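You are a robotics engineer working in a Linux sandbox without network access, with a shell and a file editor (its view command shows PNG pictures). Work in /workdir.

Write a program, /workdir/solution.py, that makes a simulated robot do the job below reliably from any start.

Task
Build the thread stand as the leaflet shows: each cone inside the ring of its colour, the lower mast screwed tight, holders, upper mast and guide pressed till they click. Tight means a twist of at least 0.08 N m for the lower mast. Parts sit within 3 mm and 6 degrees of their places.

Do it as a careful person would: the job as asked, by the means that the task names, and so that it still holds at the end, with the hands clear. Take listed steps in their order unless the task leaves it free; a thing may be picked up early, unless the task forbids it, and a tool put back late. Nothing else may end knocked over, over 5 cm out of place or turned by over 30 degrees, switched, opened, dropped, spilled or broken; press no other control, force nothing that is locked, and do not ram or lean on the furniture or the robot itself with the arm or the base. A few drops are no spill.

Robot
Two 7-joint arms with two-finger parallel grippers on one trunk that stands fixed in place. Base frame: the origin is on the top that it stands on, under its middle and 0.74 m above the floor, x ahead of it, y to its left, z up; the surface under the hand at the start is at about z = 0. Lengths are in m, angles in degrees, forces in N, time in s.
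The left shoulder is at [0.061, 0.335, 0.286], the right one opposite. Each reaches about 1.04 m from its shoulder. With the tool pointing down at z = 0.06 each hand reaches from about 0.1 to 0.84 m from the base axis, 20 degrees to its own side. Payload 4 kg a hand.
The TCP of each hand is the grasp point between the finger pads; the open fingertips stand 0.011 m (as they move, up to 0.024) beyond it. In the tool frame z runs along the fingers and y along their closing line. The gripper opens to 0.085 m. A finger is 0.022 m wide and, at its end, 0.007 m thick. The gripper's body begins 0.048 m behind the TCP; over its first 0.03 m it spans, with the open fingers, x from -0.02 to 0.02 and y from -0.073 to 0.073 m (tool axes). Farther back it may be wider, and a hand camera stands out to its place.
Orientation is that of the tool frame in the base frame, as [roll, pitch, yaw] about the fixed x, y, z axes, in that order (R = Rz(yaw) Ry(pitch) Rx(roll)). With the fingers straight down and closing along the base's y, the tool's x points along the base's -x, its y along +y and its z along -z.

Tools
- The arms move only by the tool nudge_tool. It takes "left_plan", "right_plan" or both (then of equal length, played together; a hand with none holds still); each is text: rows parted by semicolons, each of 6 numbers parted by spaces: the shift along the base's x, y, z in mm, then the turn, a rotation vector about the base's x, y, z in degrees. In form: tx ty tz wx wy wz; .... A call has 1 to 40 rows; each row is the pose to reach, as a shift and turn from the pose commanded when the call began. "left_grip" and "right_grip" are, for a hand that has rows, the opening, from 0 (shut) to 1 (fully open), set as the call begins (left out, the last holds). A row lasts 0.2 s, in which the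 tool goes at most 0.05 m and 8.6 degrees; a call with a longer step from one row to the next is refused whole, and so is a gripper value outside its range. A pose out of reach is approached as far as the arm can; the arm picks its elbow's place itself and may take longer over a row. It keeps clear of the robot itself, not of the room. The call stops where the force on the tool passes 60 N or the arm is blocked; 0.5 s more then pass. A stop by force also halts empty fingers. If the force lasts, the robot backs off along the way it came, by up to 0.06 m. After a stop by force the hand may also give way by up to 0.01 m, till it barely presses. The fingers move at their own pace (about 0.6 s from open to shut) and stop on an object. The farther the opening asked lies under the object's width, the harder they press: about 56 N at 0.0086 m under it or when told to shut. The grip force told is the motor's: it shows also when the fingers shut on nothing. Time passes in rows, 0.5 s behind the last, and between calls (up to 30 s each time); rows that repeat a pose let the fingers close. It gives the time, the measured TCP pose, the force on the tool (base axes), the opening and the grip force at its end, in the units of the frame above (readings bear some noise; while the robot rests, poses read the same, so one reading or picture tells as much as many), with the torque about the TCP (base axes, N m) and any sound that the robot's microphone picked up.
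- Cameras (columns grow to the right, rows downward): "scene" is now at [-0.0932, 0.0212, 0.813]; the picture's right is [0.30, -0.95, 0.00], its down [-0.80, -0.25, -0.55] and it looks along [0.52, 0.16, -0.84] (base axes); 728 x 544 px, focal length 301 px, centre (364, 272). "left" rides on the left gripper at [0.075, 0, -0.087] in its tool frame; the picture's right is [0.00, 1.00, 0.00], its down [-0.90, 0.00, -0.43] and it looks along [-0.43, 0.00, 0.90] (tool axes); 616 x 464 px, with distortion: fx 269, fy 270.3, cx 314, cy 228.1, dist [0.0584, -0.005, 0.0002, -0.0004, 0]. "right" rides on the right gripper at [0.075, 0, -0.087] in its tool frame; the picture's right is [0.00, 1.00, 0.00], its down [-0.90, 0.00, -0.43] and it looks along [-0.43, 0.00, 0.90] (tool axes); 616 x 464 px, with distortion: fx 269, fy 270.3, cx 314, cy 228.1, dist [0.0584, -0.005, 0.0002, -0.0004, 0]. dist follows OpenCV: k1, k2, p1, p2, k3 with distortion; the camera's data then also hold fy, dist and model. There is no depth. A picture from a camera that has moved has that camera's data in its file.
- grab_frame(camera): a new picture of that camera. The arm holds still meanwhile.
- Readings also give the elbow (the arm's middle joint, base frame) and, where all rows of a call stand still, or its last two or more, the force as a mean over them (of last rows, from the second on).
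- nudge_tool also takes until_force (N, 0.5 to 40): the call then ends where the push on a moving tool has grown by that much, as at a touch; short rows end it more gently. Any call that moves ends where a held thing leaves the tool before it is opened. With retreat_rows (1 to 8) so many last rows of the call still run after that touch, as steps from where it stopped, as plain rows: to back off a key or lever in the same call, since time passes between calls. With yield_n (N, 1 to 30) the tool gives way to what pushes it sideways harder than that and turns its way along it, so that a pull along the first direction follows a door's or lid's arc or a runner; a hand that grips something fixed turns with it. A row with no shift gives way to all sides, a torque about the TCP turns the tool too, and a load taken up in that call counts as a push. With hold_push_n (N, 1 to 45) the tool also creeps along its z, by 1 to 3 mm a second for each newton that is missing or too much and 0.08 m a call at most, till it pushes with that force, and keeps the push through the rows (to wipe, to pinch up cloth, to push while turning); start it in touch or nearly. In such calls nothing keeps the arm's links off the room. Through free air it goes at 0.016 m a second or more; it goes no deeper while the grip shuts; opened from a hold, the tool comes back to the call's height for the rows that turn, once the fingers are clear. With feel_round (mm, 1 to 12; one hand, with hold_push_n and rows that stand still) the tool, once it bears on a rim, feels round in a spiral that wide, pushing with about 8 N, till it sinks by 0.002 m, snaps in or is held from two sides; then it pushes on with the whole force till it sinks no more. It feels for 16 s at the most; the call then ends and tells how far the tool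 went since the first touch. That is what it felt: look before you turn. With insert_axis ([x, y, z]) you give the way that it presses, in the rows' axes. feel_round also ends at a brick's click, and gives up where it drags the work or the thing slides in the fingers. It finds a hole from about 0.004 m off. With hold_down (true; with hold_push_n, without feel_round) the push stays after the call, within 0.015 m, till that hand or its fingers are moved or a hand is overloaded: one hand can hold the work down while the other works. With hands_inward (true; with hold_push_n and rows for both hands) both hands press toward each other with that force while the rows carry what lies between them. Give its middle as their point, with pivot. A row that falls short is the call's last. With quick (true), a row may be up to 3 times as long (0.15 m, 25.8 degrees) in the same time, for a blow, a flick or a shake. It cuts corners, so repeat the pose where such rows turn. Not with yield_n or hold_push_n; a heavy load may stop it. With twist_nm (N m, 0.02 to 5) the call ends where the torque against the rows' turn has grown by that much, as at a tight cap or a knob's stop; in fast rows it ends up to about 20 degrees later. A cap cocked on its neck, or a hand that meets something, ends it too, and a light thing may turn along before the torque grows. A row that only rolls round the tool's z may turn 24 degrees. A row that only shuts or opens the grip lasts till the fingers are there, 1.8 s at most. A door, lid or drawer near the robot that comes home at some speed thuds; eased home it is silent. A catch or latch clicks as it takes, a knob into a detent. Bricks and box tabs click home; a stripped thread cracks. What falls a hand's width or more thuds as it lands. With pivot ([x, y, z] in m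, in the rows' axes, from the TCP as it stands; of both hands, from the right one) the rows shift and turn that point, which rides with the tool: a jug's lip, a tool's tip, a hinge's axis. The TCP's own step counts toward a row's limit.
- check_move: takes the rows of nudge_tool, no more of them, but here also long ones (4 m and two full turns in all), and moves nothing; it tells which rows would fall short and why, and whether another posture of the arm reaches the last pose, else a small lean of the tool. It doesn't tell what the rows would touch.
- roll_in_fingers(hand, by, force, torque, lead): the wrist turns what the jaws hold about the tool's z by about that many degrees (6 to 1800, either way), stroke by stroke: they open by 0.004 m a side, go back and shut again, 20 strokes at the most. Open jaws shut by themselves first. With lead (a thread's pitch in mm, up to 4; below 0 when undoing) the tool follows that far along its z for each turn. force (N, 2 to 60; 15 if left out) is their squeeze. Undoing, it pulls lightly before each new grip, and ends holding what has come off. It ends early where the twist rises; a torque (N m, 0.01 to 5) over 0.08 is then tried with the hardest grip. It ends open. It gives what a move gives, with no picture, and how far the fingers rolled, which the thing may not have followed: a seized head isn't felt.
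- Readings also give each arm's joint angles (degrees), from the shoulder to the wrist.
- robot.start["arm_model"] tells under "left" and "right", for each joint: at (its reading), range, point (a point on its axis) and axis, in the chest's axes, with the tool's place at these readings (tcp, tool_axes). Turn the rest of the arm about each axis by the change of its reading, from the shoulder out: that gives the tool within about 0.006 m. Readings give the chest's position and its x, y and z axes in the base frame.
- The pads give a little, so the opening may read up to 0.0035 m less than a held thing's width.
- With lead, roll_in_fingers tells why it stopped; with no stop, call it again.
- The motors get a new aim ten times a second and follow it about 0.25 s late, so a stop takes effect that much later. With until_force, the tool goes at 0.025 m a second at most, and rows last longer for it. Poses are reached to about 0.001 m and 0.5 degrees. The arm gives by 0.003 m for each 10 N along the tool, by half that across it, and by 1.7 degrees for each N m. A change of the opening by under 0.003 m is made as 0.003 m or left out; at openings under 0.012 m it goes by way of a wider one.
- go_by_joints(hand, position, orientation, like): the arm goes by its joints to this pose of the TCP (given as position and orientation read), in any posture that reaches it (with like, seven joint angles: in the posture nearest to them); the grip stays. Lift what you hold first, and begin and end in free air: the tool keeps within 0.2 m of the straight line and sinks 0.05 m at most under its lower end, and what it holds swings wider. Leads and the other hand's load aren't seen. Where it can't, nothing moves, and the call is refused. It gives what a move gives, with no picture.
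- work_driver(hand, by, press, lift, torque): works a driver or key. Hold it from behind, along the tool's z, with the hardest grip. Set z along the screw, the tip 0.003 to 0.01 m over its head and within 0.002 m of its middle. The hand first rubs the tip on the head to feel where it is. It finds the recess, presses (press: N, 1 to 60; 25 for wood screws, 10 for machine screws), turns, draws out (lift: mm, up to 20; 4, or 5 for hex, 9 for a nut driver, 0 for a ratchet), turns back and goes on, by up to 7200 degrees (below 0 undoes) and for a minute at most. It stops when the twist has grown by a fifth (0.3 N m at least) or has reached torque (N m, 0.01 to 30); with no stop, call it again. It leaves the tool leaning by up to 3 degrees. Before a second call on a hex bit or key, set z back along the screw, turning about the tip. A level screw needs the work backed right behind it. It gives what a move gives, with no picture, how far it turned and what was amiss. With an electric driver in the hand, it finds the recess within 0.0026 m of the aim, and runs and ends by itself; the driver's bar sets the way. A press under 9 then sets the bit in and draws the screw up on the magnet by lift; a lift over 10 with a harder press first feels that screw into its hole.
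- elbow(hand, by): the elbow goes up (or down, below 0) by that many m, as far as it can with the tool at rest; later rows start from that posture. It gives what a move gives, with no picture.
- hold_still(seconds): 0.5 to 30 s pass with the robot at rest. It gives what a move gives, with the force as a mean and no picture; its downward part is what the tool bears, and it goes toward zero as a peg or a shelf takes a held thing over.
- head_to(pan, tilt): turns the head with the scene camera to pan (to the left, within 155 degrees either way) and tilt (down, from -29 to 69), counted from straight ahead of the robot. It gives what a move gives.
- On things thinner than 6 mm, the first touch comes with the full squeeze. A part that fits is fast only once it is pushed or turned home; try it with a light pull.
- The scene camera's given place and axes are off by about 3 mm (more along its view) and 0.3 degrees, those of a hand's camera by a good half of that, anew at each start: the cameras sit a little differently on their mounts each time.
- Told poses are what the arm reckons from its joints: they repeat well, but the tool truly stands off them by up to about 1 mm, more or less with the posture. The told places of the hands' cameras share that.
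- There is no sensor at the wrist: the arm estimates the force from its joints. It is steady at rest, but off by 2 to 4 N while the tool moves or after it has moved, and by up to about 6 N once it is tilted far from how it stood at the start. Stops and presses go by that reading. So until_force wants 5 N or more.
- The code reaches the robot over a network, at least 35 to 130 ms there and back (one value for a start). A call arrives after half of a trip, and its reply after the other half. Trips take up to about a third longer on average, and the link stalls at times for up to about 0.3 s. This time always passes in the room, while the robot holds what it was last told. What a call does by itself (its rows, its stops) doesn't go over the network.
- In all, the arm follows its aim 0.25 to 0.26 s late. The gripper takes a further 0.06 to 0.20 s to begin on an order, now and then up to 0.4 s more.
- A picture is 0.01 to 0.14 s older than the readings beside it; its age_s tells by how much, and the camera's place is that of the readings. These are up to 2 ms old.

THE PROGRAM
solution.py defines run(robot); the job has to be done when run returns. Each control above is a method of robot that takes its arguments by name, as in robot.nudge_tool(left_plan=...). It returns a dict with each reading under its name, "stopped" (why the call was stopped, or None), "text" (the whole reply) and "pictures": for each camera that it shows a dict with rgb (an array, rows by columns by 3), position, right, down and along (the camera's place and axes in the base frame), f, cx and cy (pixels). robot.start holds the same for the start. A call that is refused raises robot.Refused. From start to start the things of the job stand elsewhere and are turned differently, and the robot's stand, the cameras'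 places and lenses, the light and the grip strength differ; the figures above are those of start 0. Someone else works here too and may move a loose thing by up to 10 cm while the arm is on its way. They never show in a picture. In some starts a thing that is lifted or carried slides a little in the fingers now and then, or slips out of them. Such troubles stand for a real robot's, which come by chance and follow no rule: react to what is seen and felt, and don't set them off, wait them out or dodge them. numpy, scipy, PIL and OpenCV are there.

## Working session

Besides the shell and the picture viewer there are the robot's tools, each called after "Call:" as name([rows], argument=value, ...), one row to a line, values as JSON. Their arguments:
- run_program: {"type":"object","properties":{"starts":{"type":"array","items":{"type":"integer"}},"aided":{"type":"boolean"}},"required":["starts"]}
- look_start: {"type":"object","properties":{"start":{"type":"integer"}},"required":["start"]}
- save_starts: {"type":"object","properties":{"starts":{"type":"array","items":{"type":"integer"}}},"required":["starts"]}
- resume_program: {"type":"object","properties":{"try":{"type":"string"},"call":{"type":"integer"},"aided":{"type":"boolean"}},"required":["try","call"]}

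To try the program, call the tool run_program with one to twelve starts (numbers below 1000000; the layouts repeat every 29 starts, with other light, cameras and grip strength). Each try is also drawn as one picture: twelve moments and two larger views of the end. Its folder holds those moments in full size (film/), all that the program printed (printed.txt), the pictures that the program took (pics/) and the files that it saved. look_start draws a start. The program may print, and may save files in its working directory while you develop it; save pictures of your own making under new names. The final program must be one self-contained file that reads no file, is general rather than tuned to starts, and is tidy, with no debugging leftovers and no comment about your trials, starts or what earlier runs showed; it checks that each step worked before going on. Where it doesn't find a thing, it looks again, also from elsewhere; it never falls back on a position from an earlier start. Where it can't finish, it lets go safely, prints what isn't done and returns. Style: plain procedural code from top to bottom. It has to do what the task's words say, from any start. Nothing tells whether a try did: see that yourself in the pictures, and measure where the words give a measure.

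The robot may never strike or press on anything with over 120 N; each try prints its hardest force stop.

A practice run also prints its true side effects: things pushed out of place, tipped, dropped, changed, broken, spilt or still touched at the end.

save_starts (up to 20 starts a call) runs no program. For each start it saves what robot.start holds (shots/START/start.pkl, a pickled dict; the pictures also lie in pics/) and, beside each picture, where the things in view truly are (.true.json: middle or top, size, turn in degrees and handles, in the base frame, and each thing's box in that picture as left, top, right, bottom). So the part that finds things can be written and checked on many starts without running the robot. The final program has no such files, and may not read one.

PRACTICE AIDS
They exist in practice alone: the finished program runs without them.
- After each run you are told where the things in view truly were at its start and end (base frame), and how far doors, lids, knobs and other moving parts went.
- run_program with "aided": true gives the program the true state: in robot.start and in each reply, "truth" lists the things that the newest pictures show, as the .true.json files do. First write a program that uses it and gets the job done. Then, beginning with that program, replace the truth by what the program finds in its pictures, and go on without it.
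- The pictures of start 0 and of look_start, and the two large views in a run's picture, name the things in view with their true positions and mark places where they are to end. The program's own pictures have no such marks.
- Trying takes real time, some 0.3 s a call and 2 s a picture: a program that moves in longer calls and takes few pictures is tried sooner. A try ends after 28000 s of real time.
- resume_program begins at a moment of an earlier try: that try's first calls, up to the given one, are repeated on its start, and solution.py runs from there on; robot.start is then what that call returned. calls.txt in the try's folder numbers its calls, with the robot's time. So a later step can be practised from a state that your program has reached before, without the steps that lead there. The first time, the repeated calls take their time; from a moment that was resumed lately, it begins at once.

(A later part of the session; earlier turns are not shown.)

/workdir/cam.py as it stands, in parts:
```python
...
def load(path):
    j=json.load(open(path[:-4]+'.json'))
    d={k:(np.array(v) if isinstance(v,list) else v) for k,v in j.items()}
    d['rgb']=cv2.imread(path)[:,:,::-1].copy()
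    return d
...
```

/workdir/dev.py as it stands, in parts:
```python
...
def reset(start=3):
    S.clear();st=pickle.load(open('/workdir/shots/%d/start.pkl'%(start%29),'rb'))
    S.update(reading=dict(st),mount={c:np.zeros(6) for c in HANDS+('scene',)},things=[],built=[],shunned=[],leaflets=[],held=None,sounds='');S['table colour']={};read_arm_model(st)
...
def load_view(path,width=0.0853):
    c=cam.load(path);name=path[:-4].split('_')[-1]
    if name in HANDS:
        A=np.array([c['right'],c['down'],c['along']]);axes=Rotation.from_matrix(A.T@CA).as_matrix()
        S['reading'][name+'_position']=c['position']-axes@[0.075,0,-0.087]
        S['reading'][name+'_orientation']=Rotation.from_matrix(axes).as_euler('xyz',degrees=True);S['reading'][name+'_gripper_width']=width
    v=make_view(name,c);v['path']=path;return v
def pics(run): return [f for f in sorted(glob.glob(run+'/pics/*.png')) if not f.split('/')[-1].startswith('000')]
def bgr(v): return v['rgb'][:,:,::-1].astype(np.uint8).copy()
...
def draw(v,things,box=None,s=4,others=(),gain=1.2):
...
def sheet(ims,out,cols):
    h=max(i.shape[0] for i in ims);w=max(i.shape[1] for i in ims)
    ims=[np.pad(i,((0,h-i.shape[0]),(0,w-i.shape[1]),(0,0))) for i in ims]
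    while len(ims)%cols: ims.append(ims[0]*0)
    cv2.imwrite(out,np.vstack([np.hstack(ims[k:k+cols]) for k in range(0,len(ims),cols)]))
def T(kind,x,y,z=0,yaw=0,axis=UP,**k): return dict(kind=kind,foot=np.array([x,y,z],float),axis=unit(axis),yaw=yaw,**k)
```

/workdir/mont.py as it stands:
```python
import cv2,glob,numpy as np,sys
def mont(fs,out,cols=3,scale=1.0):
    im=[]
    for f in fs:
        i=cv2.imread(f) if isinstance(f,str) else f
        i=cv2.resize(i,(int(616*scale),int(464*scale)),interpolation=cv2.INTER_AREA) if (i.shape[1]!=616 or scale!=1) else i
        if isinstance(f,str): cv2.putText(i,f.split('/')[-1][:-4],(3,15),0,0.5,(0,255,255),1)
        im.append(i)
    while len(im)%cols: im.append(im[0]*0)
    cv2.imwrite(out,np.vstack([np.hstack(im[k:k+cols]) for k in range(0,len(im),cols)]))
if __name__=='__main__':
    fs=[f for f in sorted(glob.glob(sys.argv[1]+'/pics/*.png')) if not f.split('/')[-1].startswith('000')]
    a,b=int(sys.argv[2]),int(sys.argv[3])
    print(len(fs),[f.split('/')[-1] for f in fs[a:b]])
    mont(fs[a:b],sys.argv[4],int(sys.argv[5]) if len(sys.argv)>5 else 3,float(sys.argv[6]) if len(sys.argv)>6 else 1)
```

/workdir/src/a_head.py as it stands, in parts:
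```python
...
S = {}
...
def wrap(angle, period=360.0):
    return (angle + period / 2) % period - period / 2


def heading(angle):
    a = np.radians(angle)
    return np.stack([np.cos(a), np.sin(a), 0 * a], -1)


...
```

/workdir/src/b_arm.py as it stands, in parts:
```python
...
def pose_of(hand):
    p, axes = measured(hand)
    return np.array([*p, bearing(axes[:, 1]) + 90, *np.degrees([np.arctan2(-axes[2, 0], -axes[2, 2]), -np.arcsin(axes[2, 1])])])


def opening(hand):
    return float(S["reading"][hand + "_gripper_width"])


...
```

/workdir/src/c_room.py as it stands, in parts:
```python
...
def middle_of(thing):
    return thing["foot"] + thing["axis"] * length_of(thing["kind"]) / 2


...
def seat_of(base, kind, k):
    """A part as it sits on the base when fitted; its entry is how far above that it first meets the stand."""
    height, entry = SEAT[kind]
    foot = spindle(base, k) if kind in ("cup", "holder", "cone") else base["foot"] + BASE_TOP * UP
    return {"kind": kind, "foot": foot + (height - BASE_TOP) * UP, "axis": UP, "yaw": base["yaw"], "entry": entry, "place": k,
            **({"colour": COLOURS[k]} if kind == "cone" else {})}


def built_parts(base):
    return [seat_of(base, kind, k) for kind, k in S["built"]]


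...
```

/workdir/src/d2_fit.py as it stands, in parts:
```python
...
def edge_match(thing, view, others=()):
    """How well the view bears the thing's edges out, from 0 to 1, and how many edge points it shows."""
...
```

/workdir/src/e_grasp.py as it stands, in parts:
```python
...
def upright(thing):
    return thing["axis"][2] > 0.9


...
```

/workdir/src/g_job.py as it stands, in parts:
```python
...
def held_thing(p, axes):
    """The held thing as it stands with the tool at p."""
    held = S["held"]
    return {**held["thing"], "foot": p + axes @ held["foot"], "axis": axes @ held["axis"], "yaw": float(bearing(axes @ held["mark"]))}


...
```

```bash
cd /workdir && cat > src/dev_log.py <<'EOF'

import time,traceback,pickle,builtins
_L=open('log.txt','w');_T={'truth':[]}
_NAMES={'cup':'cone cup','holder':'cone holder','lower':'lower mast','upper':'upper mast','guide':'thread guide','cone':'thread cone','base':'stand base','block':'peg block'}
def log(*a):
    _L.write('%4.0f #%d '%(S['reading']['time_s'],_T.get('n',0))+' '.join(str(x) for x in a)+'\n');_L.flush()
def print(*a):
    log('PRINT',*a);builtins.print('%.0f'%S['reading']['time_s'],*a)
def _mm(v,n=0): return '['+' '.join('%.*f'%(n,1000*x) for x in v)+']'
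def _q(q): return _mm(q[:3])+'('+' '.join('%.0f'%x for x in q[3:])+')'
def _err(t):
    c=[x for x in _T['truth'] if (t.get('colour','')+' '+_NAMES[t['kind']]).strip() in x['name'] and 'size' in x]
    if not c: return '-'
    m=middle_of(t)
    if t['kind']=='guide': c=[{**x,'centre':np.array(x['centre'])-0.015*heading(x['yaw']-90)} for x in c]
    x=min(c,key=lambda x:np.linalg.norm(m-x['centre']));d=m-x['centre']
    yaw={'base':wrap(t['yaw']-x['yaw']+90),'guide':wrap(t['yaw']-x['yaw']+90,120),'holder':wrap(t['yaw']-x['yaw'],60)}.get(t['kind'])
    return 'e'+_mm(d[:2] if t['kind'] in('base','block') else d,1)+(' y%.0f'%yaw if yaw is not None else '')+(' tilt %.0f/%.0f'%(np.degrees(np.arccos(min(t['axis'][2],1))),x['tilt']) if x['tilt'] or t['axis'][2]<0.9997 else '')
class _Robot:
    def __init__(s,r): s.r=r;s.start=r.start;s.Refused=r.Refused
    def __getattr__(s,name):
        def call(**k):
            try: rep=getattr(s.r,name)(**k)
            except s.Refused as e:
                log('REFUSED',name,str(e)[:200]);raise
            finally: _T['n']=_T.get('n',0)+1
            if name=='grab_frame': _T['truth']=rep.get('truth',[])
            st=rep.get('stopped')
            if rep.get('heard') or st and 'force on the tool changed' not in st or name=='roll_in_fingers': log('   *',name,str(st)[:150],rep.get('heard') or '',rep.get('fingers rolled') or '')
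            return rep
        return call
def _wrap(name,after,before=None):
    f=globals()[name]
    def g(*a,**k):
        b=before(*a,**k) if before else None
        t0=time.process_time();r=f(*a,**k);_T['cpu']=time.process_time()-t0
        try: after(r,b,*a,**k)
        except Exception: log('logfail',name,traceback.format_exc()[-200:])
        return r
    globals()[name]=g
def _survey(r,b,wanted):
    log('SURVEY cpu %.0f'%_T['cpu'],len(S['things'])-1-len(S['built']),'of',len(wanted),'leaflets',len(S['leaflets']),[(t['kind'],round(t['likeness'],2),_mm(t['foot']),'' if upright(t) else 'lying') for t in S['things'] if t.get('likeness',1)<0.55 or not upright(t)])
    _T['w']=_T.get('w',0)+1
    pickle.dump({k:(S[k].astype(np.float16) if k=='room' else S[k]) for k in('things','room','ground','mount','leaflets','built')},open('world%d.pkl'%_T['w'],'wb'))
_wrap('survey',_survey)
_wrap('look_closely',lambda r,b,things:log('  close looks',[(t['kind'],round(t.get('likeness',0),2),_mm(t['foot'])) for t in things],len(r)))
_wrap('plan_next',lambda r,b:log('PLAN',r[0]['kind'],r[1],r[2],_q(r[3][0]),'seat' if 'entry' in r[4] else _mm(r[4]['foot'])+('' if upright(r[4]) else 'lying'),'cpu %.0f'%_T['cpu'] if _T['cpu']>3 else ''))
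def _loc(r,b,t,views,reach=0.006,*a,**k):
    if reach!=0.004: log('  locate',t['kind'],r,'%.2f'%edge_match(t,views[-1])[0],'d'+_mm(t['foot']-b,1),_err(t))
_wrap('locate',_loc,lambda t,*a,**k:t['foot'].copy())
def _hold(r,b,view):
    t=held_thing(*view['tool']);h=S['held']
    log('  hold %.2f'%edge_match(t,view)[0],'w%.1f'%(1000*opening(h['hand'])),'F%.0f'%S['reading'][h['hand']+'_finger_force'],'d'+_mm((h['foot']-b['foot'])[::2],1),'%.1f'%np.degrees(np.cross(b['axis'],h['axis'])[1]),_err(t))
_wrap('see_hold',_hold,lambda v:dict(S['held']))
_wrap('locate_stand',lambda r,b,view,others=():log('  stand',r,'%.2f'%edge_match(S['base'],view,built_parts(S['base'])+list(others))[0],'d'+_mm((S['base']['foot']-b[0])[:2],1),'%.1f'%wrap(S['base']['yaw']-b[1]),_err(S['base'])),lambda *a:(S['base']['foot'].copy(),S['base']['yaw']))
_wrap('sink',lambda r,b,hand,q:log('  sink %.1f'%(1000*r),'off',_mm((pose_of(hand)-q)[:2],1),'lean %.1f'%q[4]))
_wrap('press',lambda r,b,hand,q,*a,**k:log('  press %.1f'%(1000*(pose_of(hand)[2]-q[2])),S['sounds']))
_wrap('height_on_seat',lambda r,b,kind,k,views:log('  SEATED',kind,k,r if r is None else '%.1f'%(1000*r),'truth',_err(seat_of(S['base'],kind,k))))
_run=run
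def run(robot):
    try: _run(_Robot(robot))
    except Exception:
        log('CRASH',traceback.format_exc());raise
EOF
cat > build.sh <<'EOF'
#!/bin/bash
cd /workdir/src && cat a_head.py b_arm.py c_room.py d1_camera.py d2_fit.py d3_find.py e_grasp.py f_survey.py g_job.py > ../solution.py
for f in "$@"; do cat $f.py >> ../solution.py; done
cd .. && python3 -m py_compile solution.py && wc -l solution.py
EOF
chmod +x build.sh; ./build.sh dev_log
```

```text
1947 solution.py
```

Call:
run_program(starts=[3,7], aided=true)

```text
start 3: the program ran to its end; ended at 742 s after 375 calls; force stops 0; side effects: none; picture: runs/013_start3/film.png
truly, at the start (base frame, m): thread stand base middle [0.283, -0.137, 0.034], turned -91.0 degrees; cone cup middle [0.319, 0.129, 0.006], turned -60.0 degrees; red thread cone middle [0.361, -0.461, 0.05], turned 55.0 degrees; cone cup middle [0.133, 0.045, 0.006], turned -134.0 degrees; blue thread cone middle [0.453, -0.479, 0.05], turned 29.0 degrees; cone cup middle [0.341, 0.023, 0.006], turned -104.0 degrees; yellow thread cone middle [0.159, -0.365, 0.05], turned -85.0 degrees; cone holder middle [0.235, 0.143, 0.02], turned -155.0 degrees; cone holder middle [0.146, 0.189, 0.02], turned 107.0 degrees; cone holder middle [0.407, 0.211, 0.02], turned -49.0 degrees; lower mast middle [0.385, -0.358, 0.016], turned -102.0 degrees; upper mast middle [0.336, -0.346, 0.055], turned -80.0 degrees; thread guide middle [0.357, 0.342, 0.011], turned 70.0 degrees; music box leaflet middle [0.586, 0.215, 0.133], turned 90.0 degrees; thread stand leaflet middle [0.615, -0.232, 0.133], turned -90.0 degrees; peg block middle [0.332, -0.318, 0.011], turned -80.0 degrees
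truly, at the end (base frame, m): thread stand base middle [0.283, -0.137, 0.034], turned -91.0 degrees; cone cup middle [0.314, -0.086, 0.022], turned -130.0 degrees; red thread cone middle [0.224, -0.135, 0.07], turned 115.0 degrees; cone cup middle [0.312, -0.189, 0.022], turned -124.0 degrees; blue thread cone middle [0.312, -0.189, 0.07], turned 29.0 degrees; cone cup middle [0.223, -0.136, 0.022], turned -84.0 degrees; yellow thread cone middle [0.314, -0.085, 0.07], turned -164.0 degrees; cone holder middle [0.312, -0.189, 0.041], turned 160.0 degrees; lower mast middle [0.283, -0.137, 0.066], turned -152.0 degrees; upper mast middle [0.283, -0.137, 0.144], turned -31.0 degrees; thread guide middle [0.29, -0.15, 0.187], turned 28.0 degrees; small yellow t-shirt middle [0.176, -0.79, 0.034], its own corners (two of the hem, then the upper outer ends) [[0.08, -0.825, 0.007], [0.17, -0.831, 0.003], [0.245, -0.861, 0.002], [0.143, -0.695, 0.002]], the middle of its top edge [0.277, -0.753, 0.01], 23% lying open
694 no click upper
742 The stand is built.

start 7: the program ran to its end; ended at 889 s after 432 calls; force stops 0; side effects: none; picture: runs/013_start7/film.png
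truly, at the start (base frame, m): thread stand base middle [0.282, -0.036, 0.034], turned 84.0 degrees; cone cup middle [0.175, 0.14, 0.006], turned -82.0 degrees; red thread cone middle [0.309, -0.215, 0.05], turned 18.0 degrees; cone cup middle [0.321, 0.243, 0.006], turned 125.0 degrees; blue thread cone middle [0.178, -0.234, 0.05], turned 71.0 degrees; cone cup middle [0.311, 0.141, 0.006], turned 145.0 degrees; yellow thread cone middle [0.192, -0.35, 0.05], turned -5.0 degrees; cone holder middle [0.212, 0.354, 0.02], turned -5.0 degrees; cone holder middle [0.05, 0.174, 0.02], turned -171.0 degrees; cone holder middle [0.403, 0.21, 0.02], turned 83.0 degrees; lower mast middle [0.467, 0.133, 0.01], turned -9.0 degrees; upper mast middle [0.396, -0.249, 0.055], turned -80.0 degrees; thread guide middle [0.375, 0.428, 0.011], turned -74.0 degrees; music box leaflet middle [0.586, 0.315, 0.133], turned 90.0 degrees; thread stand leaflet middle [0.587, -0.203, 0.133], turned -77.0 degrees; peg block middle [0.391, -0.222, 0.011], turned -80.0 degrees
truly, at the end (base frame, m): thread stand base middle [0.282, -0.036, 0.034], turned 84.0 degrees; cone cup middle [0.247, -0.084, 0.022], turned -146.0 degrees; red thread cone middle [0.342, -0.042, 0.07], turned 49.0 degrees; cone cup middle [0.342, -0.042, 0.022], turned 116.0 degrees; blue thread cone middle [0.259, 0.02, 0.07], turned 81.0 degrees; cone cup middle [0.259, 0.019, 0.022], turned 155.0 degrees; yellow thread cone middle [0.249, -0.08, 0.075], turned -116.0 degrees; cone holder middle [0.342, -0.042, 0.04], turned -40.0 degrees; lower mast middle [0.282, -0.036, 0.066], turned -97.0 degrees; upper mast middle [0.282, -0.036, 0.144], turned -73.0 degrees; thread guide middle [0.276, -0.022, 0.187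], turned -156.0 degrees; small yellow t-shirt middle [0.176, -0.69, 0.034], its own corners (two of the hem, then the upper outer ends) [[0.08, -0.725, 0.007], [0.17, -0.731, 0.003], [0.245, -0.761, 0.002], [0.143, -0.595, 0.002]], the middle of its top edge [0.277, -0.653, 0.01], 23% lying open
194 Trouble: the lower is not between the fingers
516 Trouble: the cup is no longer where it was
851 no click upper
889 The stand is built.
```

```bash
cd /workdir; ls runs/013_start7 | head -20; cut -c1-150 runs/013_start7/log.txt
```

```text
calls.txt
film
film.png
log.txt
pics
printed.txt
solution.py
world1.pkl
world2.pkl
world3.pkl
  91 #39   close looks [('lower', 0.56, '[468 182 12]')] 2
  91 #39 SURVEY cpu 15 13 of 13 leaflets 2 [('lower', 0.58, '[467 181 15]', 'lying')]
  91 #39 PLAN lower 0 right [464 150 31](89 10 -15) [420 41 12]lying cpu 4
 121 #47   locate lower True 0.63 d[-0.6 1.3 0.1] e[-0.6 0.6 1.3] tilt 94/93
 123 #49   locate lower True 0.59 d[0.1 0.3 0.3] e[-0.5 0.9 1.6] tilt 95/93
 128 #53   hold 0.49 w15.0 F37 d[-0.5 0.8] 0.3 e[-0.5 0.2 0.9] tilt 94/93
 134 #56   hold 0.53 w15.0 F38 d[-3.0 2.9] -1.0 e[-0.4 2.8 -0.2] tilt 92/92
 142 #61   locate lower True 0.51 d[4.1 1.0 0.0] e[-0.6 3.8 -0.9] tilt 93/93
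 142 #61 PLAN lower 0 left [422 97 28](271 -35 0) [420 90 0] 
 164 #69   locate lower True 0.53 d[1.8 -4.3 -0.4] e[0.8 -0.5 -1.0] tilt 93/93
 166 #71   locate lower True 0.49 d[-0.1 -0.4 -0.8] e[0.6 -0.8 -1.0] tilt 92/93
 172 #75   hold 0.44 w15.0 F40 d[-0.6 1.9] -1.6 e[0.3 -1.3 -1.0] tilt 91/94
 176 #78   hold 0.51 w15.0 F40 d[1.0 -1.5] 1.3 e[0.6 0.0 0.6] tilt 1/3
 184 #83   locate lower True 0.58 d[0.9 -0.0 0.0] e[1.0 0.6 -0.6]
 184 #83 PLAN lower 0 left [421 90 84](300 0 0) seat 
 187 #87   locate lower True 0.61 d[-0.7 -1.0 -0.0] e[0.3 -0.4 -0.6]
 189 #89   locate lower True 0.65 d[-0.2 -0.1 -0.0] e[0.1 -0.5 -0.6]
 193 #92    * nudge_tool stopped in row 6 (left hand): the held thing left the tool; the commanded pose is now the measured one  
 194 #92 PRINT Trouble: the lower is not between the fingers
 249 #122 SURVEY cpu 8 13 of 13 leaflets 2 []
 249 #122 PLAN lower 0 left [423 94 84](290 0 0) seat 
 276 #130   locate lower True 0.59 d[2.1 -0.5 -0.0] e[0.2 -0.0 -0.7]
 277 #132   locate lower True 0.63 d[-0.8 -0.6 -0.0] e[-0.6 -0.6 -0.7]
 283 #136   hold 0.60 w15.0 F41 d[-0.0 -1.3] -0.4 e[0.7 -0.4 1.0]
 285 #139   hold 0.52 w15.0 F41 d[0.4 -1.0] -0.3 e[-0.1 -1.4 1.8] tilt 0/1
 285 #139   stand True 0.97 d[0.8 -0.4] 0.0 e[0.0 -0.0] y0
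 288 #141   sink 7.4 off [0.5 -1.1] lean -0.6
 288 #142    * roll_in_fingers None  480.0
 322 #143    * roll_in_fingers None  480.0
 366 #144    * roll_in_fingers the twist at the wrist rose to the torque asked for  442.0
 412 #147   stand True 0.96 d[1.3 -1.6] 0.2 e[1.3 -1.6] y0
 412 #147   SEATED lower 0 -1.4 truth e[1.3 -1.6 -0.8]
 412 #147 PLAN cup 2 right [175 141 21](80 0 0) seat 
 433 #155   locate cup True 0.85 d[0.6 -0.4 0.1] e[0.3 0.2 0.0]
 435 #157   locate cup True 0.84 d[-0.2 -0.2 0.2] e[0.2 -0.0 0.2]
 440 #161   hold 0.75 w57.5 F29 d[-1.2 1.2] -1.4 e[-1.1 -1.7 -0.8]
 443 #164   hold 0.56 w57.1 F27 d[-1.5 1.0] -1.0 e[-2.7 -1.1 -2.3] tilt 1/2
 443 #164   stand True 0.95 d[-3.0 2.3] -0.2 e[-1.7 0.7] y0
 450 #166   sink -2.2 off [-0.4 -0.9] lean -2.6
 453 #169   stand True 0.95 d[0.2 -0.1] -0.1 e[-1.5 0.6] y0
 453 #169   SEATED cup 2 0.8 truth e[-1.7 0.0 -0.2]
 453 #169 PLAN cup 1 left [310 142 21](320 0 0) seat 
 473 #177   locate cup True 0.86 d[0.8 -1.1 0.0] e[0.1 -0.3 0.0]
 475 #179   locate cup True 0.82 d[-0.3 -0.2 0.1] e[-0.2 -0.5 0.1]
 480 #183   hold 0.84 w57.5 F25 d[-0.7 0.9] -0.9 e[-0.8 -0.5 -0.9]
 482 #186   hold 0.68 w57.5 F25 d[-0.9 1.0] -0.6 e[-2.0 0.7 -1.4] tilt 1/1
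 482 #186   stand True 0.94 d[0.7 -1.2] 0.1 e[-0.7 -0.6] y0
 488 #188   sink -1.6 off [-0.2 0.4] lean -1.4
 492 #191   stand True 0.93 d[0.2 0.4] 0.0 e[-0.5 -0.2] y0
 492 #191   SEATED cup 1 0.3 truth e[-1.1 -0.5 -0.2]
 492 #191 PLAN cup 0 right [321 244 21](120 0 0) seat 
 512 #199   locate cup True 0.83 d[1.1 -0.4 0.1] e[0.8 0.2 0.1]
 514 #201   locate cup False 0.03 d[0.0 0.0 0.0] e[-71.2 -65.8 0.1]
 516 #202 PRINT Trouble: the cup is no longer where it was
 571 #232 SURVEY cpu 8 10 of 10 leaflets 2 [('holder', 0.52, '[50 175 -0]', '')]
 571 #232 PLAN cup 0 left [394 310 21](320 0 0) seat 
 597 #240   locate cup True 0.85 d[0.1 -1.1 0.1] e[1.3 0.2 0.1]
 599 #242   locate cup True 0.82 d[-0.3 -0.1 0.2] e[1.0 0.2 0.3]
 604 #246   hold 0.63 w57.1 F25 d[-1.9 2.6] -2.2 e[-1.5 0.7 -2.5] tilt 2/0
 607 #249   hold 0.53 w57.1 F25 d[-0.9 0.6] -0.8 e[-2.2 1.2 -2.5] tilt 1/2
 607 #249   stand True 0.95 d[0.3 -0.5] 0.0 e[0.7 0.2] y0
 610 #251   sink 47.2 off [-1.4 0.6] lean -3.1
 610 #252    * nudge_tool stopped in row 4 (left hand): it sank and bears again, or is held from two sides; the commanded pose is now the measured one
 616 #253   sink -3.1 off [0.1 -0.2] lean -3.1
 620 #256   stand True 0.96 d[-0.4 -0.1] 0.0 e[0.4 0.1] y0
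 620 #256   SEATED cup 0 1.0 truth e[0.1 0.0 0.2]
 620 #256 PLAN holder 2 right [404 210 39](82 0 0) seat 
 641 #264   locate holder True 0.78 d[-0.3 0.3 0.0] e[0.3 -0.1 0.1] y-1
 643 #266   locate holder True 0.58 d[-0.2 -0.3 0.1] e[0.2 -0.4 0.1] y-1
 648 #270   hold 0.56 w36.0 F45 d[-0.3 -0.1] 0.6 e[0.2 -0.5 0.2] y-1
 652 #273   hold 0.68 w36.0 F44 d[0.8 -2.4] -0.5 e[0.3 -0.3 2.3] y1
 652 #273   stand True 0.88 d[-0.3 0.1] -0.3 e[0.1 0.2] y-0
 657 #275   sink 19.4 off [0.6 0.2] lean 0.2
 657 #276    * nudge_tool None snap 
 661 #277   press 2.9 snap
 664 #280   stand True 0.96 d[0.2 0.2] -0.0 e[0.2 0.4] y-0
 664 #280   SEATED holder 2 2.1 truth e[-0.1 -0.0 -0.1] y23
 664 #280 PLAN holder 0 right [214 356 39](54 0 0) seat 
 669 #284   locate holder True 0.79 d[-2.1 -2.5 0.0] e[0.0 -0.7 0.0] y-0
 670 #286   locate holder True 0.73 d[-0.1 -0.3 0.1] e[-0.1 -1.0 0.1] y0
 676 #290   hold 0.78 w36.0 F45 d[0.7 -1.8] -0.1 e[0.6 0.1 1.7] y-0
 679 #293   hold 0.80 w36.0 F45 d[0.0 -0.0] 0.0 e[-0.5 0.9 2.0] y-1
 679 #293   stand True 0.97 d[0.0 -0.5] 0.0 e[0.3 -0.1] y-0
 684 #295   sink 24.0 off [0.4 0.6] lean 0.4
 684 #296    * nudge_tool None snap 
 688 #297   press 2.2 snap
 692 #300   stand True 0.94 d[-0.4 0.7] 0.0 e[-0.2 0.6] y-0
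 692 #300   SEATED holder 0 2.1 truth e[-0.5 0.2 -0.0] y-26
 692 #300 PLAN holder 1 right [50 175 39](132 0 0) seat 
 701 #304   locate holder True 0.75 d[0.7 -1.5 0.0] e[1.2 -0.1 0.0] y-0
 703 #306   locate holder True 0.70 d[0.1 -0.1 0.1] e[1.4 -0.2 0.1] y-0
 708 #310   hold 0.37 w36.0 F45 d[-1.3 2.6] 1.2 e[1.4 -2.6 -2.7] y2
 711 #313   hold 0.57 w35.4 F42 d[1.3 0.4] -0.2 e[-0.2 -1.5 -0.4] y-1 tilt 0/1
 711 #313   stand True 0.92 d[1.5 -0.3] 0.1 e[1.4 0.3] y-0
 714 #315   sink 46.5 off [0.1 -0.4] lean 1.2
 714 #316    * nudge_tool stopped in row 4 (right hand): it sank and bears again, or is held from two sides; the commanded pose is now the measured on
 718 #317   sink 24.1 off [0.0 0.0] lean 1.2
 722 #319    * nudge_tool None snap 
 725 #320   press -0.3 snap
 728 #323   stand True 0.95 d[-0.1 0.4] -0.1 e[1.3 0.7] y-0
 728 #323   SEATED holder 1 2.7 truth e[1.1 0.6 0.1] y22
 728 #323 PLAN cone 0 left [309 -215 92](290 0 0) seat 
 750 #331   locate cone True 0.86 d[0.0 0.8 0.0] e[0.3 0.9 -0.3]
 752 #333   locate cone True 0.79 d[-0.3 -0.1 0.0] e[-0.0 0.8 -0.2]
 759 #337   hold 0.51 w39.1 F44 d[0.4 -0.8] -0.1 e[-1.0 0.4 0.4] tilt 0/1
 760 #340   hold 0.43 w39.1 F44 d[-0.8 2.9] 1.1 e[-2.2 0.6 -3.0] tilt 1/1
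 760 #340   stand True 0.94 d[-0.0 0.7] 0.3 e[1.3 1.4] y0
 766 #342   sink -2.1 off [-0.7 -0.5] lean 1.2
 770 #346   stand True 0.94 d[-0.5 -0.9] 0.0 e[0.8 0.5] y0
 770 #346   SEATED cone 0 1.0 truth e[0.4 0.4 0.3]
 770 #346 PLAN cone 1 left [178 -235 92](290 0 0) seat 
 774 #350   locate cone True 0.86 d[-0.1 0.9 -0.0] e[-0.5 0.4 -0.3]
 776 #352   locate cone True 0.80 d[-0.4 0.0 0.0] e[-0.9 0.5 -0.3]
 782 #356   hold 0.48 w38.8 F38 d[-0.7 0.8] 0.2 e[-1.2 1.5 -1.0]
 785 #359   hold 0.40 w38.8 F38 d[-0.8 2.1] 0.6 e[-2.3 2.8 -3.8]
 785 #359   stand True 0.95 d[1.0 0.2] -0.1 e[1.7 0.7] y0
 791 #361   sink -2.8 off [-0.9 0.3] lean 1.0
 795 #364   stand True 0.95 d[-0.3 -0.2] -0.0 e[1.4 0.5] y0
 795 #364   SEATED cone 1 0.4 truth e[-0.0 -0.8 0.2]
 795 #364 PLAN cone 2 left [193 -350 92](30 5 0) seat 
 799 #368   locate cone True 0.76 d[-3.3 0.3 -0.0] e[-3.4 -0.7 -0.2]
 801 #370   locate cone True 0.74 d[-0.6 -0.3 0.1] e[-4.0 -1.0 -0.2]
 806 #374   hold 0.36 w39.1 F44 d[-1.2 3.1] 1.1 e[-4.8 -3.0 -3.2]
 810 #377   hold 0.51 w39.1 F44 d[0.9 0.7] 1.0 e[-1.3 3.7 -4.8] tilt 1/2
 810 #377   stand True 0.94 d[-0.3 0.2] 0.1 e[1.1 0.6] y0
 816 #379   sink 4.2 off [-0.4 -0.1] lean 7.0
 820 #382   stand True 0.89 d[0.3 -0.2] -0.1 e[1.4 0.4] y0
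 820 #382   SEATED cone 2 10.5 truth e[0.2 -5.2 -4.8] tilt 0/8
 820 #382 PLAN upper 0 left [397 -249 86](300 0 0) seat 
 823 #386   locate upper True 0.73 d[-1.0 -0.3 -0.0] e[-0.2 -0.3 -0.1]
 824 #388   locate upper True 0.75 d[-0.7 0.6 0.0] e[-0.9 0.3 -0.1]
 831 #392   hold 0.67 w15.0 F41 d[-0.6 2.6] 1.9 e[-1.9 2.9 -2.6] tilt 1/1
 833 #395   hold 0.61 w15.0 F41 d[3.8 -9.6] -4.9 e[1.8 -3.7 5.9] tilt 5/2
 833 #395   stand True 0.93 d[0.2 1.0] 0.0 e[1.6 1.4] y0
 836 #397   sink 19.8 off [0.3 0.4] lean -3.3
 837 #399   hold 0.49 w15.0 F40 d[-3.3 9.5] 5.5 e[-2.6 2.4 -3.8] tilt 6/3
 837 #399   stand True 0.93 d[-0.6 -0.8] -0.1 e[1.0 0.6] y0
 840 #401   sink 9.9 off [0.4 -0.2] lean 2.2
 848 #405   press -2.3 
 851 #408   stand True 0.94 d[0.3 0.2] -0.0 e[1.3 0.8] y0
 851 #408   SEATED upper 0 1.4 truth e[0.3 0.8 -0.6]
 851 #408 PRINT no click upper
 851 #408 PLAN guide 0 left [393 431 36](374 0 0) seat 
 855 #412   locate guide True 0.73 d[-3.7 1.0 0.0] e[0.0 -0.1 0.2] y0
 857 #414   locate guide True 0.70 d[0.1 -0.0 0.0] e[0.1 -0.1 0.2] y0
 863 #418   hold 0.51 w25.8 F41 d[-0.8 1.1] 0.2 e[-0.2 -1.1 -0.8] y0
 867 #421   hold 0.62 w25.8 F41 d[-0.7 0.5] 0.1 e[-1.1 1.1 -2.1] y1
 867 #421   stand True 0.94 d[-0.6 -0.5] -0.1 e[0.8 0.3] y0
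 871 #423   sink 0.6 off [-0.8 0.6] lean 0.3
 872 #425    * nudge_tool None snap, snap 
 875 #426   press -1.5 snap, snap
 879 #429   stand True 0.95 d[0.9 0.6] 0.1 e[1.7 0.9] y0
 879 #429   SEATED guide 0 -0.6 truth e[1.6 0.6 0.7] y0
 889 #432 PRINT The stand is built.
```

```bash
cd /workdir && cut -c1-130 runs/013_start3/log.txt | grep -v 'stand True\|locate' | sed -n '1,200p' | grep -v PLAN | tail -62; grep locate runs/013_start3/log.txt | awk '{print $4,$10,$11,$12}' | awk 'NR%2==0' | tr '\n' ';'
```

```text
 256 #125   sink 2.9 off [-1.2 -0.4] lean 1.2
 256 #126    * roll_in_fingers None  480.0
 292 #127    * roll_in_fingers None  480.0
 327 #128    * roll_in_fingers the twist at the wrist rose to the torque asked for  443.0
 383 #131   SEATED lower 0 -0.2 truth e[0.9 0.6 -0.9]
 413 #145   hold 0.70 w57.6 F32 d[-0.8 1.3] -1.3 e[-0.1 -0.2 -1.1]
 416 #148   hold 0.68 w57.6 F31 d[-0.2 -0.2] -0.3 e[0.1 0.6 -1.4] tilt 0/1
 423 #150   sink -0.7 off [-0.1 0.4] lean -1.8
 426 #153   SEATED cup 2 0.4 truth e[0.8 -0.0 -0.1]
 436 #163   hold 0.81 w58.1 F32 d[-0.2 1.1] -1.0 e[0.2 0.4 -1.0]
 439 #166   hold 0.73 w58.1 F32 d[-0.2 -0.4] 0.2 e[-0.3 0.5 -0.6] tilt 1/1
 445 #168   sink -0.6 off [-0.4 -0.3] lean -0.7
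 448 #171   SEATED cup 0 0.3 truth e[0.2 0.7 -0.1]
 478 #185   hold 0.75 w58.1 F33 d[-1.0 1.1] -1.3 e[-0.0 -0.4 -0.9] tilt 2/1
 481 #188   hold 0.63 w58.1 F33 d[-0.7 0.6] -0.5 e[0.1 -0.9 -1.8] tilt 1/1
 487 #190   sink -1.7 off [-0.4 -0.2] lean -2.1
 491 #193   SEATED cup 1 0.4 truth e[0.5 0.1 -0.1]
 503 #203   hold 0.49 w36.0 F55 d[-2.2 3.6] 1.6 e[-0.3 -1.7 -3.2] y-2 tilt 2/0
 507 #206   hold 0.77 w36.0 F55 d[2.2 -3.2] -1.1 e[1.1 0.5 -0.5] y-1 tilt 1/1
 511 #208   sink 22.1 off [0.6 0.3] lean 0.6
 511 #209    * nudge_tool None snap 
 516 #210   press 0.4 snap
 520 #213   SEATED holder 0 0.7 truth e[0.3 0.0 -0.7] y-11
 530 #223   hold 0.70 w36.0 F55 d[-0.3 0.3] -0.0 e[0.3 0.4 -0.6] y-0
 532 #226   hold 0.65 w36.0 F56 d[1.2 -0.6] 0.0 e[1.0 0.9 0.1] y-2
 537 #228   sink 25.1 off [0.2 0.2] lean -0.1
 537 #229    * nudge_tool None snap 
 542 #230   press 1.7 snap
 545 #233   SEATED holder 2 1.4 truth e[0.4 0.7 -1.7] y28 tilt 0/1
 555 #243   hold 0.71 w36.0 F56 d[-0.5 0.8] 0.2 e[0.5 0.4 -1.2] y-1
 559 #246   hold 0.50 w36.0 F56 d[-0.7 1.9] 1.8 e[0.1 -1.2 -2.5] y-3 tilt 2/0
 564 #248   sink 23.1 off [-1.0 -1.1] lean 1.8
 564 #249    * nudge_tool None snap 
 568 #250   press -1.7 snap
 572 #253   SEATED holder 1 1.2 truth e[0.3 0.0 -1.7] y19 tilt 0/1
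 583 #263   hold 0.55 w37.7 F33 d[-0.7 -1.4] -1.0 e[0.5 -0.1 0.7] tilt 1/1
 586 #266   hold 0.47 w37.7 F33 d[-0.7 2.9] 0.8 e[-1.1 0.3 -2.5] tilt 1/1
 592 #268   sink 6.1 off [0.1 0.1] lean -0.4
 595 #271   SEATED cone 0 -0.7 truth e[-1.0 -0.2 -0.5]
 606 #281   hold 0.55 w37.9 F32 d[-0.4 -1.2] -0.9 e[0.4 -0.3 0.4] tilt 1/1
 609 #284   hold 0.52 w37.9 F32 d[0.5 -0.5] 0.0 e[0.4 0.1 1.1] tilt 0/1
 615 #286   sink 2.0 off [1.0 -0.3] lean -0.6
 618 #289   SEATED cone 1 -0.5 truth e[0.3 -0.1 -0.6]
 628 #299   hold 0.48 w40.3 F54 d[0.2 -0.4] 1.0 e[-1.1 0.2 -0.5] tilt 1/1
 633 #302   hold 0.52 w40.3 F55 d[-0.5 0.4] 2.2 e[-0.1 3.4 -1.3] tilt 2/1
 654 #317   hold 0.57 w38.9 F44 d[-0.5 -0.0] -0.4 e[0.2 -0.2 -0.4]
 656 #320   hold 0.70 w38.9 F44 d[0.3 0.2] 0.3 e[-0.2 -0.4 -0.9]
 662 #322   sink 7.8 off [0.6 0.7] lean -0.2
 665 #325   SEATED cone 2 -0.0 truth e[0.4 -0.3 -0.6]
 676 #335   hold 0.72 w14.9 F44 d[-1.2 3.7] 1.5 e[-0.7 -1.9 -4.3] tilt 2/0
 678 #338   hold 0.61 w14.9 F44 d[-0.3 1.5] 0.3 e[-2.8 -2.5 -5.6] tilt 0/2
 682 #340   sink 8.9 off [0.1 0.8] lean 1.7
 690 #344   press 0.2 
 694 #347   SEATED upper 0 1.0 truth e[0.3 0.6 -1.4]
 694 #347 PRINT no click upper
 717 #361   hold 0.61 w25.9 F52 d[0.4 0.7] 0.8 e[-0.7 -0.1 -0.2] y1 tilt 1/1
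 720 #364   hold 0.65 w25.9 F52 d[0.8 -0.3] -0.5 e[1.1 -0.6 0.4] y1 tilt 1/1
 724 #366   sink 2.5 off [0.2 -0.3] lean 0.2
 726 #368    * nudge_tool None snap, snap 
 729 #369   press 0.2 snap, snap
 732 #372   SEATED guide 0 0.5 truth e[0.3 0.3 -0.1] y1
 742 #375 PRINT The stand is built.
upper e[0.6 0.1 -0.1];lower e[-1.2 -0.4 -4.3];lower e[-0.7 1.0 -0.7];lower e[0.4 0.5 -0.7];cup e[0.7 0.6 0.2];cup e[0.8 0.3 0.2];cup e[1.2 1.1 0.0];holder e[0.4 0.8 0.0];holder e[0.1 0.6 0.0];holder e[1.1 0.4 0.0];cone e[-0.1 1.0 -0.4];cone e[0.7 0.5 -0.3];cone e[-0.4 1.0 -0.3];cone e[0.2 0.5 -0.4];upper e[0.9 0.8 -0.2];guide e[0.6 1.1 0.2];
```

```bash
cd /workdir && df -h . | tail -1; ls runs/013_start7/pics/*.png | sed 's/.*\///' | tail -28 | tr '\n' ' '; cat > tmp/v.py <<'EOF'
exec(open('dev.py').read())
reset(7);S.update(pickle.load(open('runs/013_start7/world3.pkl','rb')));S['base']=S['things'][0];print(S['mount'])
P=pics('runs/013_start7');n={int(p.split('/')[-1][:3]):p for p in P}
ims=[]
for k,w in [(int(a.split(':')[0]),float(a.split(':')[1])) for a in sys.argv[1:]]:
    v=load_view(n[k],w)
    t=T('cone',0.192,-0.35,colour='yellow')
    ims.append(draw(v,[t],box=(200,130,230,230),s=2,gain=1.0) if k<373 else cv2.resize(bgr(v)[100:400,160:460],(460,460),interpolation=cv2.INTER_CUBIC))
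sheet(ims,'tmp/m.png',3)
EOF
```

```text
/dev/vda        252G  2.1G   80G   3% /
373_left.png 376_left.png 382_left.png 385_left.png 386_scene.png 388_left.png 392_left.png 395_left.png 400_left.png 403_left.png 404_scene.png 406_left.png 410_left.png 413_left.png 418_left.png 421_left.png 422_scene.png 424_left.png 428_left.png 431_left.png 435_left.png 444_left.png 447_left.png 448_scene.png 450_left.png 454_left.png 457_left.png 465_left.png 
```

```bash
cd /workdir && sed -i 's/if k<373/if k<408/' tmp/v.py && python3 tmp/v.py 403:0.052 406:0.052 410:0.039 413:0.039 418:0.052 431:0.015
```

```text
{'left': array([-0.0007,  0.0014,  0.0012, -0.0374, -0.2702,  0.1696]), 'right': array([ 0.0008,  0.0017,  0.0021,  0.118 , -0.298 , -0.2099]), 'scene': array([ 0.0003,  0.0005, -0.0011,  0.0738, -0.0646,  0.0105])}
```

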